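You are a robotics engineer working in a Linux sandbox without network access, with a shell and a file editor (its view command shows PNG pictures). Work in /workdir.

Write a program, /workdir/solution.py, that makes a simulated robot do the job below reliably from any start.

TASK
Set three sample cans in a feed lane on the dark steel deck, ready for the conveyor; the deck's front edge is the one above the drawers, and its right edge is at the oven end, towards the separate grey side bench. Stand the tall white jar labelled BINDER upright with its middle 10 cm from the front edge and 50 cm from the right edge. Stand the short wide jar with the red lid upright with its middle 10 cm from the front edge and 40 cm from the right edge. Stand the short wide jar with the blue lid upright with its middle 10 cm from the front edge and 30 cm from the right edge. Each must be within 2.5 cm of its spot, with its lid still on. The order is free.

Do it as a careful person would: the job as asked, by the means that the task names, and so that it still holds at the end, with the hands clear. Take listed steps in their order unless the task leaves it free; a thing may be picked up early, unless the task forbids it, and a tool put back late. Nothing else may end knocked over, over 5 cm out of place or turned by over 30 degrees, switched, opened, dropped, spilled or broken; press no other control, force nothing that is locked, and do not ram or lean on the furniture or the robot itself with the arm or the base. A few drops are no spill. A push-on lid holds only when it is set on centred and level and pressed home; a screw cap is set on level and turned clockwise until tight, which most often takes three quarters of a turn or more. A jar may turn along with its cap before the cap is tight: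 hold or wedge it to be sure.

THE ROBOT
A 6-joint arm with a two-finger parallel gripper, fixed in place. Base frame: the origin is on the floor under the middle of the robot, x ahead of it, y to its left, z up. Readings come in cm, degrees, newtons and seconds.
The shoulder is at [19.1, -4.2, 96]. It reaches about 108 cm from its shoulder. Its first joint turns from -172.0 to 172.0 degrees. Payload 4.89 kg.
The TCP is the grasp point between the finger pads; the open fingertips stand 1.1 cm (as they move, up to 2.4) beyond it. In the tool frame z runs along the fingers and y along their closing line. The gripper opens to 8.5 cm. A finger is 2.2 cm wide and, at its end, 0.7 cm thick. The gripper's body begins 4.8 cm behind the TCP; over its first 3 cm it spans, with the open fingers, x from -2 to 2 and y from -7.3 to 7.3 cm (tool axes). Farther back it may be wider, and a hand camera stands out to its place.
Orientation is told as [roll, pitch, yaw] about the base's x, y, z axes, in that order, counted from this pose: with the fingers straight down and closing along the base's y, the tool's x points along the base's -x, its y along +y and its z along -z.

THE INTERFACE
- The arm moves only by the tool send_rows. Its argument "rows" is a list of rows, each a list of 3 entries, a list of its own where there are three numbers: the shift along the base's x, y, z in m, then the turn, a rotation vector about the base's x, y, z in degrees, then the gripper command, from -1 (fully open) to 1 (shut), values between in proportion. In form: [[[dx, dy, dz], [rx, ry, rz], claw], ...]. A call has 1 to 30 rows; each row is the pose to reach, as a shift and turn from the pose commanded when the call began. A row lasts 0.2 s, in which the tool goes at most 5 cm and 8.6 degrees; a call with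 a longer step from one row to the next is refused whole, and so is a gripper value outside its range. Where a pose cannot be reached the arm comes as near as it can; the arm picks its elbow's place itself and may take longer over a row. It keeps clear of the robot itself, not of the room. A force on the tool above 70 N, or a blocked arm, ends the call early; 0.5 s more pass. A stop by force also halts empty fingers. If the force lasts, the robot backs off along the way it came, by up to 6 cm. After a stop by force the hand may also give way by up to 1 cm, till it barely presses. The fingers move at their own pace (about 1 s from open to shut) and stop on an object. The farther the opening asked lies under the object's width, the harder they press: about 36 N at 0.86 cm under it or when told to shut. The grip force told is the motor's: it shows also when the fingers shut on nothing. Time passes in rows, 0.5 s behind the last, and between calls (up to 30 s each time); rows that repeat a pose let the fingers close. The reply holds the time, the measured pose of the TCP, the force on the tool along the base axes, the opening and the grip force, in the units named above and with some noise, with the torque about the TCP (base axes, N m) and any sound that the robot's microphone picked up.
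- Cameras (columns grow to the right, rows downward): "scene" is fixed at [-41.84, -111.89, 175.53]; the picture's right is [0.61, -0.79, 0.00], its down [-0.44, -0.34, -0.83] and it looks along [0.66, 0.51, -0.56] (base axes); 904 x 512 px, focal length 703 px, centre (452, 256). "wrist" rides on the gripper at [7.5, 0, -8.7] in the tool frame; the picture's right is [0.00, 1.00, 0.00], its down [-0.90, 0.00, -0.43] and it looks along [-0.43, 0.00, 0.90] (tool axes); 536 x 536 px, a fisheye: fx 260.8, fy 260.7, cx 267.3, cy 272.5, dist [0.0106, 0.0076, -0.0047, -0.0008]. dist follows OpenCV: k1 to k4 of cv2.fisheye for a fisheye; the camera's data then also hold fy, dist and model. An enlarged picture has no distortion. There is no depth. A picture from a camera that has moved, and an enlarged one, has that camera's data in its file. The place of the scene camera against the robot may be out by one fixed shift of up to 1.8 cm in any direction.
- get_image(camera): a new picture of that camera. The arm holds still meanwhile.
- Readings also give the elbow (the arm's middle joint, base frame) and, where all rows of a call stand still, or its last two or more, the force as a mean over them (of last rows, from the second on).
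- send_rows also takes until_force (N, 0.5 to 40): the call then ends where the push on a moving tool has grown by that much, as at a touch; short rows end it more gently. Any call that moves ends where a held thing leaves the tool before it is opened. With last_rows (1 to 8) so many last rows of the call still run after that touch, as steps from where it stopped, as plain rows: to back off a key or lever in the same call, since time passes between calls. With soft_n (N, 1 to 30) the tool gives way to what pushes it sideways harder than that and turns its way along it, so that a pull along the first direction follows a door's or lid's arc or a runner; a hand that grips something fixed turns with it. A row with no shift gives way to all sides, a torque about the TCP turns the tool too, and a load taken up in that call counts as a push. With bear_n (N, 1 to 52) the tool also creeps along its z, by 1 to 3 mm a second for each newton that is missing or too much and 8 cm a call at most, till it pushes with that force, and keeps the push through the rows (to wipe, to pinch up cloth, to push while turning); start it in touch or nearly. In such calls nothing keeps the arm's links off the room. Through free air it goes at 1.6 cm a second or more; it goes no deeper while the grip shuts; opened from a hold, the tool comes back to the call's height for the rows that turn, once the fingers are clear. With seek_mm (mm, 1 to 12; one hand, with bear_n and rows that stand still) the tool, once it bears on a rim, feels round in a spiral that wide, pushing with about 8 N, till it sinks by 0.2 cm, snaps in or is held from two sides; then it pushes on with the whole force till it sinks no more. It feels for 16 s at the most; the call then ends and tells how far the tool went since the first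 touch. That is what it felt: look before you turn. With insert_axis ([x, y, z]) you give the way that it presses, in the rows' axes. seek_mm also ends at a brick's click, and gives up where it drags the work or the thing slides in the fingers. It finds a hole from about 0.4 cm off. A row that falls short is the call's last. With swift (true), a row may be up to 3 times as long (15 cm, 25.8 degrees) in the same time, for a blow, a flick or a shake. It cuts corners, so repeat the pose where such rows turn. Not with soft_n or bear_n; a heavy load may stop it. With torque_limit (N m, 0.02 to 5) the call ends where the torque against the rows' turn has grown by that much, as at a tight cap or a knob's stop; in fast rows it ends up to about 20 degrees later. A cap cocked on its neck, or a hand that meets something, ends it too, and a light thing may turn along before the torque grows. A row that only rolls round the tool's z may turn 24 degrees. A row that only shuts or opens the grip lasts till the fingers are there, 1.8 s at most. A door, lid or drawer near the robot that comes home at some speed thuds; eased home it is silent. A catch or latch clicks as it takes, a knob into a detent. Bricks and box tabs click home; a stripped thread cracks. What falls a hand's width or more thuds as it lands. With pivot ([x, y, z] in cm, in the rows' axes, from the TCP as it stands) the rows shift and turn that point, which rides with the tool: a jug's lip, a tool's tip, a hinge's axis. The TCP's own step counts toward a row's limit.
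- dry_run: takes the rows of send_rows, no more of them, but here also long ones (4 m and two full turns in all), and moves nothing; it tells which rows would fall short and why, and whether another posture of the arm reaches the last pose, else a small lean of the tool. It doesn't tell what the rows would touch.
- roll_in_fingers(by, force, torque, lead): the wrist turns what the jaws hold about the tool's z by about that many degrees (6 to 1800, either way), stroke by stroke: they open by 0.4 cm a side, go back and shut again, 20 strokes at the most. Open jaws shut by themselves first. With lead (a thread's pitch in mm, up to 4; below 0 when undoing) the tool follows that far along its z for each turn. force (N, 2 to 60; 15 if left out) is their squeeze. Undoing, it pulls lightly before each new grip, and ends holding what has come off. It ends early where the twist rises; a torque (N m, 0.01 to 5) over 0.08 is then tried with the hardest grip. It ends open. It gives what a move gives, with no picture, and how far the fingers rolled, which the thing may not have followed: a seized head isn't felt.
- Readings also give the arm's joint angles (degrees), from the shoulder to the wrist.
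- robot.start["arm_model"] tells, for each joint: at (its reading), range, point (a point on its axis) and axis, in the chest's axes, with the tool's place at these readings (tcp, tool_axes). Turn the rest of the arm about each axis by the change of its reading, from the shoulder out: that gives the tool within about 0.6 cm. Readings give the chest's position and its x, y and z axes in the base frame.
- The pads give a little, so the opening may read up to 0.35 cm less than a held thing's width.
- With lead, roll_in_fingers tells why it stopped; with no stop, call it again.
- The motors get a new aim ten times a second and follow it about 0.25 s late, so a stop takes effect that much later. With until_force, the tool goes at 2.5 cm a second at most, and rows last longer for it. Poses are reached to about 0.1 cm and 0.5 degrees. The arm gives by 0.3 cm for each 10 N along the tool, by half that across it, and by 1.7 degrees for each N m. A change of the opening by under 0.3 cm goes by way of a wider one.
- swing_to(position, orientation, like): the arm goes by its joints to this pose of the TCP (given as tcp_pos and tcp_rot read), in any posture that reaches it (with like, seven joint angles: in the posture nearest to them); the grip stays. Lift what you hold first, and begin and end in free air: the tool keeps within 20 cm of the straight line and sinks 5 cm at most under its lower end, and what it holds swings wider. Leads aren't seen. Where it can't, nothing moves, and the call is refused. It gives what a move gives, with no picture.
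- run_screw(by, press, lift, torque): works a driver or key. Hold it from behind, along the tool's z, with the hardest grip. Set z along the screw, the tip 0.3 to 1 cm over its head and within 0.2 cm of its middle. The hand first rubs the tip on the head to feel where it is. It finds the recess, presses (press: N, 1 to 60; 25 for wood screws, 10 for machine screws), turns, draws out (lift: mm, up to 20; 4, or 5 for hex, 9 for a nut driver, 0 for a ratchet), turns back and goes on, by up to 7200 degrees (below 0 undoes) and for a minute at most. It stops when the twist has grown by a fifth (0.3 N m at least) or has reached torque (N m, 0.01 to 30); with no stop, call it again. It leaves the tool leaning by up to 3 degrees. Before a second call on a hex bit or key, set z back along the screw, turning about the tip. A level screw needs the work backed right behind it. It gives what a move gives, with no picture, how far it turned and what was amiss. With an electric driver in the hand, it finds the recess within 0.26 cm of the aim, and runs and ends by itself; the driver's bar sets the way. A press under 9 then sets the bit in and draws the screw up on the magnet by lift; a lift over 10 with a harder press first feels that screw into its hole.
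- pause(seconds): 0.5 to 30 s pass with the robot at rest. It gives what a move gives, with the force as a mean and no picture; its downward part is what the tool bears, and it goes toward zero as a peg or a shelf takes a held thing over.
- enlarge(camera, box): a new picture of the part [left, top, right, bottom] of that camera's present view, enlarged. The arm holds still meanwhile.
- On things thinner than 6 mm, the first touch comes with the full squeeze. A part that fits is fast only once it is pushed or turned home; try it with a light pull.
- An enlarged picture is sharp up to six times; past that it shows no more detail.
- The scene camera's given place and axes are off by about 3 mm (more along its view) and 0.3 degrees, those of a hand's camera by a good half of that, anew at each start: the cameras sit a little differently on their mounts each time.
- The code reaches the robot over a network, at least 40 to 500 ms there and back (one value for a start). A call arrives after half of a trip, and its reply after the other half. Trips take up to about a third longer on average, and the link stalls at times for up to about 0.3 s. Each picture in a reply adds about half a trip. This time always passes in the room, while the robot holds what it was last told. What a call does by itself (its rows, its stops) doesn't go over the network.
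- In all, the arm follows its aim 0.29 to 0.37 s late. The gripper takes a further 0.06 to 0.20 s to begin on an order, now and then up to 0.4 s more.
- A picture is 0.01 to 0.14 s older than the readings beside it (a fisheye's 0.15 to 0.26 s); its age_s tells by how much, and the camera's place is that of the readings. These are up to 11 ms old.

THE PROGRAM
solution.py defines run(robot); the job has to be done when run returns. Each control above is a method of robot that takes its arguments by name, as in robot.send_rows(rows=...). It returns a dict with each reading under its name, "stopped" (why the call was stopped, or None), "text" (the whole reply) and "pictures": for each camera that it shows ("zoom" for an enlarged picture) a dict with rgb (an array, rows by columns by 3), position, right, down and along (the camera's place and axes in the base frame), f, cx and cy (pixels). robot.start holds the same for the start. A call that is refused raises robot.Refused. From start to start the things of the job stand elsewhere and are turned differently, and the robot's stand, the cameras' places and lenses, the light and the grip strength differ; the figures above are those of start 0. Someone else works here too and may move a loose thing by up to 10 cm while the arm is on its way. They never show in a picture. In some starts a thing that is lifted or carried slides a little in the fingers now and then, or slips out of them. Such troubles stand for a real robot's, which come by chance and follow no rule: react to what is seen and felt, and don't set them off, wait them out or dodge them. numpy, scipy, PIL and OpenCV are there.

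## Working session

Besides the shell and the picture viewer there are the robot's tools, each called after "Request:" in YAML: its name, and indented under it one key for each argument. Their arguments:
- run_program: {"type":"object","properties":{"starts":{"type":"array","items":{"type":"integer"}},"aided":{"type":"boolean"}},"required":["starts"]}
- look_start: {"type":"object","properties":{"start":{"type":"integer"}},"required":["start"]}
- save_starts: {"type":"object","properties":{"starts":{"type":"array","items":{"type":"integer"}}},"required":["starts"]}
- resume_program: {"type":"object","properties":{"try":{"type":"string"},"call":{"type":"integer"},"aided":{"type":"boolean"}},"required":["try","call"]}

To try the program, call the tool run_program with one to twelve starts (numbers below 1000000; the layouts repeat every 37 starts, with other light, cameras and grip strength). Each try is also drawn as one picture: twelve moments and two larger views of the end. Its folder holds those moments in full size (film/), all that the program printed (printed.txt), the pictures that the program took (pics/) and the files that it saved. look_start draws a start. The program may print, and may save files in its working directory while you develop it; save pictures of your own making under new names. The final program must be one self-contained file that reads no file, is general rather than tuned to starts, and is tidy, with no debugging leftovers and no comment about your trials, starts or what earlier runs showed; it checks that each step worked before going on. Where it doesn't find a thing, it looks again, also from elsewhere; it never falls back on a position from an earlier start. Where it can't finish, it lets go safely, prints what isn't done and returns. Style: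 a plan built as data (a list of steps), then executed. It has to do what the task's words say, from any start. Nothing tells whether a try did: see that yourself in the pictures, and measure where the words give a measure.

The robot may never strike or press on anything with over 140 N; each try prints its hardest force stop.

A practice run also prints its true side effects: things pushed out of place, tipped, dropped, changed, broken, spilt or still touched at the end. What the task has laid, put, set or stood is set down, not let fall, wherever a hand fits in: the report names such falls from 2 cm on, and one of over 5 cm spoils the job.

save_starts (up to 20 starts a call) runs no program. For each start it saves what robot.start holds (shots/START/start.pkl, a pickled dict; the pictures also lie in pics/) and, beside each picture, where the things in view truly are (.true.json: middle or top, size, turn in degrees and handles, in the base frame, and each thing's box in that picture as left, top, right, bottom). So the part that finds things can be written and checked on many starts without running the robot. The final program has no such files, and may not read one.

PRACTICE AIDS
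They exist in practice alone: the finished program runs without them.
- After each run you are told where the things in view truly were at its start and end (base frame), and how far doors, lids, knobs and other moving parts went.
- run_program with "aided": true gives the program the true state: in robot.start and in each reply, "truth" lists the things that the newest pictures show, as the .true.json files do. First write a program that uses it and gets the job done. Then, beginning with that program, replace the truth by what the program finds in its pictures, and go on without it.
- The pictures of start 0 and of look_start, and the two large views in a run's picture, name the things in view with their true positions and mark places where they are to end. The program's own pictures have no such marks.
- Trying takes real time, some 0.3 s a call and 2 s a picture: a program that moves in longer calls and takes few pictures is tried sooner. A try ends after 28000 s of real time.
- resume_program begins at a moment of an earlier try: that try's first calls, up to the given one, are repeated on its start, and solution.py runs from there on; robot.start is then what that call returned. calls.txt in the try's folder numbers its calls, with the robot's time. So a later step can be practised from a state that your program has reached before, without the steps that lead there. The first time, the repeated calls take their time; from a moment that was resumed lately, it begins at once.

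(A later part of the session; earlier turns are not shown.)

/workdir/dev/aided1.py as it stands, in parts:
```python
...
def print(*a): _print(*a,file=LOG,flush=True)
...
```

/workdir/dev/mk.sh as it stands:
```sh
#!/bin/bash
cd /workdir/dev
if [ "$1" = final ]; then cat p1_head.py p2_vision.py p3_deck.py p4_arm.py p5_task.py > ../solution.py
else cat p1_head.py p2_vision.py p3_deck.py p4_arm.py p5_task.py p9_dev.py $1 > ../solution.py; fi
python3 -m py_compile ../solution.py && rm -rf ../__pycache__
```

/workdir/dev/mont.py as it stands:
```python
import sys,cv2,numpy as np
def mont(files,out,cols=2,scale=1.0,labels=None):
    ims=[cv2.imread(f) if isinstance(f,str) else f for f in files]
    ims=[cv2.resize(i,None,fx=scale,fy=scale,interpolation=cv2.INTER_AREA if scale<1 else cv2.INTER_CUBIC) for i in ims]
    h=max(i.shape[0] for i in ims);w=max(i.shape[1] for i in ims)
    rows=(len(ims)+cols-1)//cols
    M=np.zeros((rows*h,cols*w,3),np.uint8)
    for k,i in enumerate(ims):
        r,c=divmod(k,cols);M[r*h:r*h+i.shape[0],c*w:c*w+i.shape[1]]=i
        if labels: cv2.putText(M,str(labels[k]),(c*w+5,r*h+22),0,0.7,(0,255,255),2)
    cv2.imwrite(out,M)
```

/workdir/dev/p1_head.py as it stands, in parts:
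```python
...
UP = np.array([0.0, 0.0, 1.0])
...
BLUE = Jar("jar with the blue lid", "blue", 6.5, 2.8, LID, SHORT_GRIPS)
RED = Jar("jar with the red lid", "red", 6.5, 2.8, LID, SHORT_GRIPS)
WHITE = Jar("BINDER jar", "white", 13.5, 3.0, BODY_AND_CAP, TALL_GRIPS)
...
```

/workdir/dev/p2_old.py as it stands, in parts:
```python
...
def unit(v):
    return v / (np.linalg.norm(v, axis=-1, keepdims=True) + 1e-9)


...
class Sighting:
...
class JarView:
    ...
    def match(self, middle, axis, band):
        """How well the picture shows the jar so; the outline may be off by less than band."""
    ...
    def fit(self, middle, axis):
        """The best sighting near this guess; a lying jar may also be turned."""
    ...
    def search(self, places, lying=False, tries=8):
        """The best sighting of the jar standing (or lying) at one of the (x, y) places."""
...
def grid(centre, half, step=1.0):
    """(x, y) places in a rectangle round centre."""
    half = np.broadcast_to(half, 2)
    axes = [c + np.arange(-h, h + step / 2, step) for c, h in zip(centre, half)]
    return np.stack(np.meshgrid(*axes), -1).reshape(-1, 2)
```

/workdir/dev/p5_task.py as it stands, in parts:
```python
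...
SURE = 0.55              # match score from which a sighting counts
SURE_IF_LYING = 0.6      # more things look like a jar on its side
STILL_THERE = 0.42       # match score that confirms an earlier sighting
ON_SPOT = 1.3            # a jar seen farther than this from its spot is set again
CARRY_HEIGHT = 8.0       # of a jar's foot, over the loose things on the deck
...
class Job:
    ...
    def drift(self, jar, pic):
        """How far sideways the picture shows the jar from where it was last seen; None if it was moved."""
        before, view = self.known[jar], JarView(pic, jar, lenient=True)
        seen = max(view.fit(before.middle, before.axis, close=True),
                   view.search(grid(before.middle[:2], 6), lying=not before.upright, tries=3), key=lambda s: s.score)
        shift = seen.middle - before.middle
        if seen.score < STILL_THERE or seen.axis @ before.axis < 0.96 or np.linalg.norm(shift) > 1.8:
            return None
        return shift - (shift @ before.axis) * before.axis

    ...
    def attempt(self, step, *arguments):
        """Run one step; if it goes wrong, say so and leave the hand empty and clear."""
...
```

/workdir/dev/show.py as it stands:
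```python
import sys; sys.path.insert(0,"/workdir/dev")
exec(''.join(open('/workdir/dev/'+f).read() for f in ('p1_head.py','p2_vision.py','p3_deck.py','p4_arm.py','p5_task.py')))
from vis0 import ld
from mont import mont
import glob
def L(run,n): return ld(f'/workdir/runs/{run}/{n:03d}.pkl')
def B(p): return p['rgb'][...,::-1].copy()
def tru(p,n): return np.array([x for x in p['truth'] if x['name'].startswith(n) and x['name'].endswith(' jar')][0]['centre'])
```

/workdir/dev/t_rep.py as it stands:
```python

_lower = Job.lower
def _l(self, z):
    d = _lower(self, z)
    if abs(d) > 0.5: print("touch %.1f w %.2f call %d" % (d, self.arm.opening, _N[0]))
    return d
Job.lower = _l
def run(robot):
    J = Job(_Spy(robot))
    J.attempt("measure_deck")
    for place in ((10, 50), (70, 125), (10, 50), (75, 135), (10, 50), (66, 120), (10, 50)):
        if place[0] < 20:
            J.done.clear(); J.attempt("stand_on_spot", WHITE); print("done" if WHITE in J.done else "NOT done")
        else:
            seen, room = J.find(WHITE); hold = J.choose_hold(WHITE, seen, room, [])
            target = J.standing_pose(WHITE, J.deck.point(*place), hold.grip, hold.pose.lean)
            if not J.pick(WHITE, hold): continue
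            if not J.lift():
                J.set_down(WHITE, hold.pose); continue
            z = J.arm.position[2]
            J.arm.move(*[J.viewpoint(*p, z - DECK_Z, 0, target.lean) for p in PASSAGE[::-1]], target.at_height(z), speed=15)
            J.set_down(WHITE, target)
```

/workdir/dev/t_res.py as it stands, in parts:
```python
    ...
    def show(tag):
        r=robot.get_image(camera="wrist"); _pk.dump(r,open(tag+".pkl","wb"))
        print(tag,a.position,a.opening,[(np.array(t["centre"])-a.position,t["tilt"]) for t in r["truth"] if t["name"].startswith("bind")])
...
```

```bash
cd /workdir; cat > dev/t_drift2.py <<'E'
import sys,re,os,types
exec(open('/workdir/dev/show.py').read())
NewView=JarView
exec(open('/workdir/dev/p2_old.py').read()); OldView=JarView
from multiprocessing import Pool
np.set_printoptions(precision=2,suppress=True,linewidth=200)
from numpy import array
N={'white':('bind',WHITE),'blue':('lime',BLUE),'red':('iron',RED)}
cases=[]
for f in sorted(glob.glob('/workdir/runs/0*/log.txt')):
    run=f.split('/')[-2]; Ls=open(f).read().split('\n'); last={}
    for i,l in enumerate(Ls):
        m=re.match(r'\s+sight (\w+) -> (Sighting.*)',l)
        if m: last[m[1]]=eval(m[2])
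        m=re.match(r'\s+drift (\w+)',l)
        if m and 'get_image' in Ls[i-1] and N[m[1]][0] in Ls[i-1] and m[1] in last:
            s=last[m[1]]
            if m[1]=='white' or not s.upright: cases.append((run,int(Ls[i-1].split()[0]),m[1],s.middle,s.axis))
def one(c):
    key,jar=N[c[2]]; p=L(*c[:2]); t=np.array(tru(p,key)); m,ax=c[3],unit(c[4]); out=[]
    for V,k in ((OldView,{}),(NewView,{'close':True})):
        v=V(p,jar,True)
        seen=max(v.fit(m,ax,**k),v.search(grid(m[:2],6),lying=ax[2]<0.5,tries=3),key=lambda s:s.score)
        e=seen.middle-t; out+=[seen.score,e@p['right'],e@np.cross(UP,p['right']),np.linalg.norm(seen.middle-m),seen.axis@ax]
    return c[:3],ax[2]<0.5,t[0]<45,np.array(out)
if __name__=="__main__":
    R=Pool(2).map(one,cases,4)
    A=np.array([r[3] for r in R if not r[1] and not r[2]])
    for k,n in ((0,'old'),(5,'new')): print(n,len(A),'lateral',np.percentile(abs(A[:,k+1]),[50,90,100]),'along',np.percentile(A[:,k+2],[0,50,100]))
    for r in R:
        if r[1]: print(r[0],r[3])
E
time OMP_NUM_THREADS=1 timeout 570 python3 dev/t_drift2.py
```

```text
old 45 lateral [0.04 0.14 0.25] along [-0.34 -0.07  0.6 ]
new 45 lateral [0.04 0.14 0.23] along [-0.41 -0.08  0.6 ]
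('018_start200012', 35, 'white') [0.71 0.2  0.05 0.21 1.   0.88 0.14 0.01 0.14 1.  ]
('018_start200012', 37, 'white') [ 0.72  0.23 -0.01  0.22  1.    0.79  0.17 -0.05  0.16  1.  ]
('018_start200012', 49, 'white') [0.56 0.17 0.12 0.36 1.   0.73 0.17 0.07 0.32 1.  ]
('018_start200012', 51, 'white') [0.62 0.17 0.12 0.36 1.   0.77 0.17 0.02 0.27 1.  ]
('019_start200003', 76, 'red') [ 0.3   0.07 -0.04  0.16  1.    0.3   0.07 -0.04  0.16  1.  ]
('019_start200003', 82, 'red') [ 0.87 -0.23  0.01  0.33  1.    0.87 -0.23  0.01  0.33  1.  ]
('019_start200003', 84, 'red') [ 0.9  -0.07  0.03  0.24  1.    0.9  -0.07  0.03  0.24  1.  ]
('019_start200003', 96, 'red') [ 0.88  0.01 -0.13  0.1   1.    0.88  0.01 -0.13  0.1   1.  ]
('019_start200003', 98, 'red') [ 0.86 -0.02 -0.13  0.1   1.    0.86 -0.02 -0.13  0.1   1.  ]
('019_start200003', 127, 'blue') [ 0.89 -0.01 -0.13  0.08  1.    0.89 -0.01 -0.13  0.08  1.  ]
('019_start200003', 129, 'blue') [ 0.88  0.   -0.08  0.12  1.    0.88  0.   -0.08  0.12  1.  ]
('019_start200003', 158, 'red') [ 0.91 -0.07 -0.17  0.11  1.    0.91 -0.07 -0.17  0.11  1.  ]
('019_start200003', 160, 'red') [ 0.89  0.04 -0.17  0.09  1.    0.89  0.04 -0.17  0.09  1.  ]
('019_start200008', 76, 'red') [ 0.31  0.02 -0.23  0.15  1.    0.31  0.02 -0.23  0.15  1.  ]
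('019_start200008', 82, 'red') [ 0.83 -0.   -0.04  0.46  1.    0.83 -0.   -0.04  0.46  1.  ]
('019_start200008', 84, 'red') [ 0.86  0.08 -0.07  0.46  1.    0.86  0.08 -0.07  0.46  1.  ]
('019_start200008', 96, 'red') [ 0.83 -0.1  -0.06  0.15  1.    0.83 -0.1  -0.06  0.15  1.  ]
('019_start200008', 98, 'red') [ 0.82 -0.02 -0.06  0.16  1.    0.82 -0.02 -0.06  0.16  1.  ]
('019_start200008', 127, 'blue') [ 0.89  0.04 -0.32  0.01  1.    0.89  0.04 -0.32  0.01  1.  ]
('019_start200008', 129, 'blue') [ 0.86  0.04 -0.31  0.01  1.    0.86  0.04 -0.31  0.01  1.  ]
('019_start200008', 158, 'red') [ 0.9   0.02 -0.14  0.09  1.    0.9   0.02 -0.14  0.09  1.  ]
('019_start200008', 160, 'red') [ 0.88  0.11 -0.14  0.16  1.    0.88  0.11 -0.14  0.16  1.  ]
('022_start3000', 109, 'white') [ 0.83  0.32 -0.31  0.21  1.    0.94  0.32 -0.31  0.21  1.  ]
('022_start3000', 111, 'white') [ 0.74  0.27 -0.33  0.2   1.    0.87  0.27 -0.33  0.2   1.  ]
('022_start3000', 123, 'white') [ 0.59  0.04 -0.2   0.3   1.    0.77  0.04 -0.15  0.35  1.  ]
('022_start3000', 125, 'white') [ 0.64  0.09 -0.2   0.3   1.    0.76  0.09 -0.2   0.3   1.  ]
('022_start3021', 109, 'white') [ 0.72  0.2  -0.43  0.22  1.    0.81  0.17 -0.25  0.05  1.  ]
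('022_start3021', 111, 'white') [ 0.62  0.24 -0.46  0.27  1.    0.71  0.2  -0.43  0.22  1.  ]
('022_start3021', 123, 'white') [ 0.53 -0.11  0.51  0.8   1.    0.68 -0.12 -0.04  0.25  1.  ]
('022_start3021', 125, 'white') [ 0.52 -0.15  0.91  1.2   1.    0.64 -0.12 -0.04  0.25  1.  ]
real	1m35.277s
user	3m0.627s
sys	0m1.464s
```

```bash
cd /workdir; python3 - <<'E'
p='dev/p5_task.py'; s=open(p).read()
s=s.replace("STILL_THERE = 0.42       # match score that confirms an earlier sighting\n","").replace("seen.score < STILL_THERE","seen.score < SURE")
assert 'STILL' not in s
open(p,'w').write(s)
p='dev/t_rep.py'; s=open(p).read()
s=s.replace('''    J.attempt("measure_deck")
''','''    J.attempt("measure_deck"); J.attempt("stand_on_spot", BLUE); J.attempt("stand_on_spot", RED)
''').replace("(10, 50), (66, 120), (10, 50))","(10, 50))")
open(p,'w').write(s)
E
dev/mk.sh t_rep.py
```

```text
(no output)
```

Request:
run_program:
  starts: [510013,510021,200005]
  aided: true

```text
start 510013: the program ran to its end; ended at 267 s after 110 calls; force stops 0; side effects: none; picture: runs/029_start510013/film.png
truly, at the start (base frame, cm): binder jar middle [95.1, 3.7, 86.6], turned 95.0 degrees; front deck strip top [34.0, -35.0, 80.0], turned -90.0 degrees; iron ore jar middle [51.5, -31.3, 83.1], turned -90.0 degrees; limestone jar middle [51.5, -39.8, 83.1], turned -90.0 degrees; jar lid middle [51.5, -39.8, 85.9], turned -90.0 degrees; jar lid middle [51.5, -31.3, 85.9], turned -90.0 degrees; sponge middle [53.0, -57.3, 81.6]
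truly, at the end (base frame, cm): binder jar middle [31.0, -68.1, 86.6], turned 38.0 degrees; front deck strip top [34.0, -35.0, 80.0], turned -90.0 degrees; iron ore jar middle [30.8, -77.7, 83.1], turned -126.0 degrees; limestone jar middle [30.8, -87.9, 83.1], turned -123.0 degrees; jar cap middle [31.0, -68.1, 92.6], turned 38.0 degrees; jar lid middle [30.8, -77.7, 85.9], turned -126.0 degrees; jar lid middle [30.8, -87.9, 85.9], turned -123.0 degrees; sponge middle [53.0, -57.3, 81.6]; oven door middle [63.6, -82.1, 114.4], turned to 0.0 degrees (shut 0.0, open 110.0); sample spoon middle [55.0, -48.8, 80.7], turned 0.0 degrees
truly, parts that move: oven door turns from 0 (shut) to 110 (open) degrees: 0 at the start, 0 to 0 on the way, 0 at the end; oven temperature dial turns from 0 (shut) to 270 (open) degrees: 0 at the start, 0 to 0 on the way, 0 at the end; oven switch turns from 0 (shut) to 60 (open) degrees: 0 at the start, 0 to 0 on the way, 0 at the end; bench scale tare button slides from 0 (shut) to 2 (open) mm: -0 at the start, -0 to -0 on the way, -0 at the end; cup drawer slides from 0 (shut) to 400 (open) mm: 0 at the start, 0 to 0 on the way, 0 at the end; flux cupboard door turns from 0 (shut) to 110 (open) degrees: 0 at the start, 0 to 0 on the way, 0 at the end; emergency stop button slides from 0 (shut) to 8 (open) mm: 0 at the start, 0 to 0 on the way, 0 at the end; dose button slides from 0 (shut) to 4 (open) mm: -0 at the start, -0 to -0 on the way, -0 at the end
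deck [  20.76 -117.84] yaw -0.12
done
! lift call 73
touch 3.9 w 5.06 call 74
done
done

start 510021: the program ran to its end; ended at 310 s after 127 calls; force stops 0; side effects: none; picture: runs/029_start510021/film.png
truly, at the start (base frame, cm): binder jar middle [91.9, 31.7, 86.6], turned 37.0 degrees; front deck strip top [34.0, -25.0, 80.0], turned -90.0 degrees; iron ore jar middle [51.5, -21.6, 83.1], turned -90.0 degrees; limestone jar middle [51.5, -30.1, 83.1], turned -90.0 degrees; vial cap middle [50.1, -12.4, 86.5], turned -90.0 degrees; jar lid middle [51.5, -21.6, 85.9], turned -90.0 degrees; vial cap middle [50.1, -8.2, 86.5], turned -90.0 degrees; vial cap middle [50.1, -4.0, 86.5], turned -90.0 degrees; jar lid middle [51.5, -30.1, 85.9], turned -90.0 degrees; rejected sample vial middle [50.1, -12.4, 83.5], turned -90.0 degrees; dosed sample vial middle [50.1, -8.2, 83.5], turned -90.0 degrees; vial cap middle [50.1, 0.2, 86.5], turned -90.0 degrees; sample vial middle [50.1, -4.0, 83.5], turned -90.0 degrees; small vial rack middle [52.2, -6.1, 82.1], turned -90.0 degrees; blank vial middle [54.3, -4.0, 83.5], turned -90.0 degrees; sample vial middle [50.1, 0.2, 83.5], turned -90.0 degrees
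truly, at the end (base frame, cm): binder jar middle [31.2, -58.4, 86.6], turned -30.0 degrees; front deck strip top [34.0, -25.0, 80.0], turned -90.0 degrees; iron ore jar middle [31.0, -67.9, 83.1], turned -135.0 degrees; limestone jar middle [30.9, -77.9, 83.1], turned -129.0 degrees; jar cap middle [31.2, -58.4, 92.6], turned -30.0 degrees; jar lid middle [31.0, -67.9, 85.9], turned -135.0 degrees; jar lid middle [30.9, -77.9, 85.9], turned -129.0 degrees; sponge middle [53.0, -47.6, 81.6]; oven door middle [63.6, -72.1, 114.4], turned to 0.0 degrees (shut 0.0, open 110.0); sample spoon middle [55.0, -39.1, 80.7], turned 0.0 degrees
truly, parts that move: bench scale tare button slides from 0 (shut) to 2 (open) mm: -0 at the start, -0 to -0 on the way, -0 at the end; oven door turns from 0 (shut) to 110 (open) degrees: 0 at the start, 0 to 0 on the way, 0 at the end; oven temperature dial turns from 0 (shut) to 270 (open) degrees: 0 at the start, 0 to 0 on the way, 0 at the end; oven switch turns from 0 (shut) to 60 (open) degrees: 0 at the start, 0 to 0 on the way, 0 at the end; cup drawer slides from 0 (shut) to 400 (open) mm: 0 at the start, 0 to 0 on the way, 0 at the end; flux cupboard door turns from 0 (shut) to 110 (open) degrees: 0 at the start, 0 to 0 on the way, 0 at the end; emergency stop button slides from 0 (shut) to 8 (open) mm: 0 at the start, 0 to 0 on the way, 0 at the end; rear mixer button slides from 0 (shut) to 4 (open) mm: -0 at the start, -0 to -0 on the way, -0 at the end
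deck [  20.99 -108.  ] yaw -0.08
touch 1.2 w 5.84 call 59
done
done
done

start 200005: the program ran to its end; ended at 402 s after 155 calls; force stops 0; side effects: none; picture: runs/029_start200005/film.png
truly, at the start (base frame, cm): binder jar middle [90.3, 2.7, 86.6], turned -173.0 degrees; iron ore jar middle [51.5, -25.7, 83.1], turned -90.0 degrees; limestone jar middle [51.5, -34.2, 83.1], turned -90.0 degrees
truly, at the end (base frame, cm): binder jar middle [31.1, -62.9, 86.6], turned -176.0 degrees; front deck strip top [34.0, -30.0, 80.0], turned -90.0 degrees; iron ore jar middle [31.1, -72.9, 83.1], turned -131.0 degrees; limestone jar middle [31.0, -83.1, 83.1], turned -126.0 degrees; jar cap middle [31.1, -62.9, 92.6], turned -176.0 degrees; jar lid middle [31.1, -72.9, 85.9], turned -131.0 degrees; jar lid middle [31.0, -83.1, 85.9], turned -126.0 degrees; sponge middle [53.0, -51.7, 81.6]; oven door middle [63.6, -77.1, 114.4], turned to 0.0 degrees (shut 0.0, open 110.0); sample spoon middle [55.0, -43.2, 80.7], turned 0.0 degrees
truly, parts that move: bench scale tare button slides from 0 (shut) to 2 (open) mm: -0 at the start, -0 to -0 on the way, -0 at the end; oven door turns from 0 (shut) to 110 (open) degrees: 0 at the start, 0 to 0 on the way, 0 at the end; oven temperature dial turns from 0 (shut) to 270 (open) degrees: 0 at the start, 0 to 0 on the way, 0 at the end; oven switch turns from 0 (shut) to 60 (open) degrees: 0 at the start, 0 to 0 on the way, 0 at the end; cup drawer slides from 0 (shut) to 400 (open) mm: 0 at the start, 0 to 0 on the way, 0 at the end; flux cupboard door turns from 0 (shut) to 110 (open) degrees: 0 at the start, 0 to 0 on the way, 0 at the end; emergency stop button slides from 0 (shut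) to 8 (open) mm: 0 at the start, 0 to 0 on the way, 0 at the end; rear mixer button slides from 0 (shut) to 4 (open) mm: -0 at the start, -0 to -0 on the way, -0 at the end
deck [  20.93 -112.82] yaw -0.11
touch 0.6 w 5.64 call 59
touch 0.6 w 5.94 call 75
done
STOP 104 [91.28, 12.07, 97.72] stopped in row 9: the held thing left the tool; the commanded pose is now the measured one
! lift call 104
The BINDER jar slipped out of the fingers as it was lifted.
done
done
```

```bash
cd /workdir; dev/mk.sh final; cp solution.py dev/final_v3.py; diff dev/final_v2.py solution.py | grep '^[<>]' | cut -c1-130 | head -80; awk 'length>120' solution.py; python3 -m pyflakes solution.py 2>&1 | head
```

```text
<     """One picture, read for one jar; if lenient, a white jar may be in shade or against glare."""
>     """One picture, read for one jar; if lenient, a white jar need not be brighter than what is behind it."""
<             full, shade = (0.25, 1.35) if lenient else (0.45, 0.85)
<             self.contrast = light / full
<             self.fill = np.clip((light - np.percentile(light, 99.7) + shade) / 0.4, 0, 1)
>             self.contrast = np.log(rgb + 10) / 0.3 if lenient else light / 0.45
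>             self.fill = np.clip((light - np.percentile(light, 99.7) + (1.35 if lenient else 0.85)) / 0.4, 0, 1)
<         steps = np.clip(np.nan_to_num(values[:3] - values[:2:-1]), 0, 1)
>         steps = np.nan_to_num(values[:3] - values[:2:-1])
>         steps = np.clip(np.linalg.norm(steps, axis=-1) if self.contrast.ndim == 3 else steps, 0, 1)
<     def fit(self, middle, axis):
<         """The best sighting near this guess; a lying jar may also be turned."""
>     def fit(self, middle, axis, close=False):
>         """The best sighting near this guess, be it rough or close; a lying jar may also be turned."""
<         rough = climb(lambda p: self.match(*pose(p), max(1.0, fine)), start, steps, 2)
<         best = climb(lambda p: self.match(*pose(p), fine), rough, steps / 4, 3)
>         if not close:
>             start = climb(lambda p: self.match(*pose(p), max(1.0, fine)), start, steps, 2)
>         best = climb(lambda p: self.match(*pose(p), fine), start, steps / 4, 3)
< STILL_THERE = 0.42       # match score that confirms an earlier sighting
<         seen = max(view.fit(before.middle, before.axis),
>         seen = max(view.fit(before.middle, before.axis, close=True),
<         if seen.score < STILL_THERE or seen.axis @ before.axis < 0.96 or np.linalg.norm(shift) > 1.8:
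>         if seen.score < SURE or seen.axis @ before.axis < 0.96 or np.linalg.norm(shift) > 1.8:
>     def lift(self):
>         """Lift the jar; False if it slides to a narrower part, or out of the fingers."""
>         width = self.arm.opening
>         return self.arm.move(self.arm.pose.shifted(CARRY_HEIGHT * UP), speed=6) and self.arm.opening > width - 0.45
> 
<         """Lift the jar and take it over target; False if it was lost or stopped on the way."""
<         lifted = self.arm.pose.shifted(CARRY_HEIGHT * UP)
>         """Take the lifted jar over target; False if it was lost or stopped on the way."""
>         lifted = self.arm.pose
<         return (self.arm.move(lifted, speed=6) and self.holding()
<                 and self.arm.move(*way, over, speed=15) and self.holding())
>         return self.arm.move(*way, over, speed=15) and self.holding()
<         taken = self.holding() and self.lower(target.position[2]) > 4.5 and self.holding()
>         longest_slide = jar.height - self.held.height + 2.2
>         taken = self.holding() and self.lower(target.position[2]) > longest_slide and self.holding()
<                 continue
<             arrived = self.carry(jar, room, target)
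<             if not self.holding():
<                 print(f"The {jar.name} slipped out of the fingers.")
<             elif not arrived:
<                 print(f"The hand was stopped on its way with the {jar.name}.")
<                 failed.append(hold)
<             self.set_down(jar, target)
<             if arrived and np.linalg.norm((target.position - self.spot(jar))[:2]) < ON_SPOT:
<                 self.inspect_lane([jar])
<                 if jar in self.done:
<                     return
>             elif not self.lift():
>                 print(f"The {jar.name} slipped {'in' if self.holding() else 'out of'} the fingers as it was lifted.")
>                 self.set_down(jar, hold.pose)
>             elif not self.carry(jar, room, target):
>                 print(f"The {jar.name} was {'stopped' if self.holding() else 'lost'} on the way.")
>                 if self.holding():
>                     failed.append(hold)
>                 self.set_down(jar, target)
>             else:
>                 self.set_down(jar, target)
>                 if np.linalg.norm((target.position - self.spot(jar))[:2]) < ON_SPOT:
>                     self.inspect_lane([jar])
>                     if jar in self.done:
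>                         return
python3.13: No module named pyflakes
```

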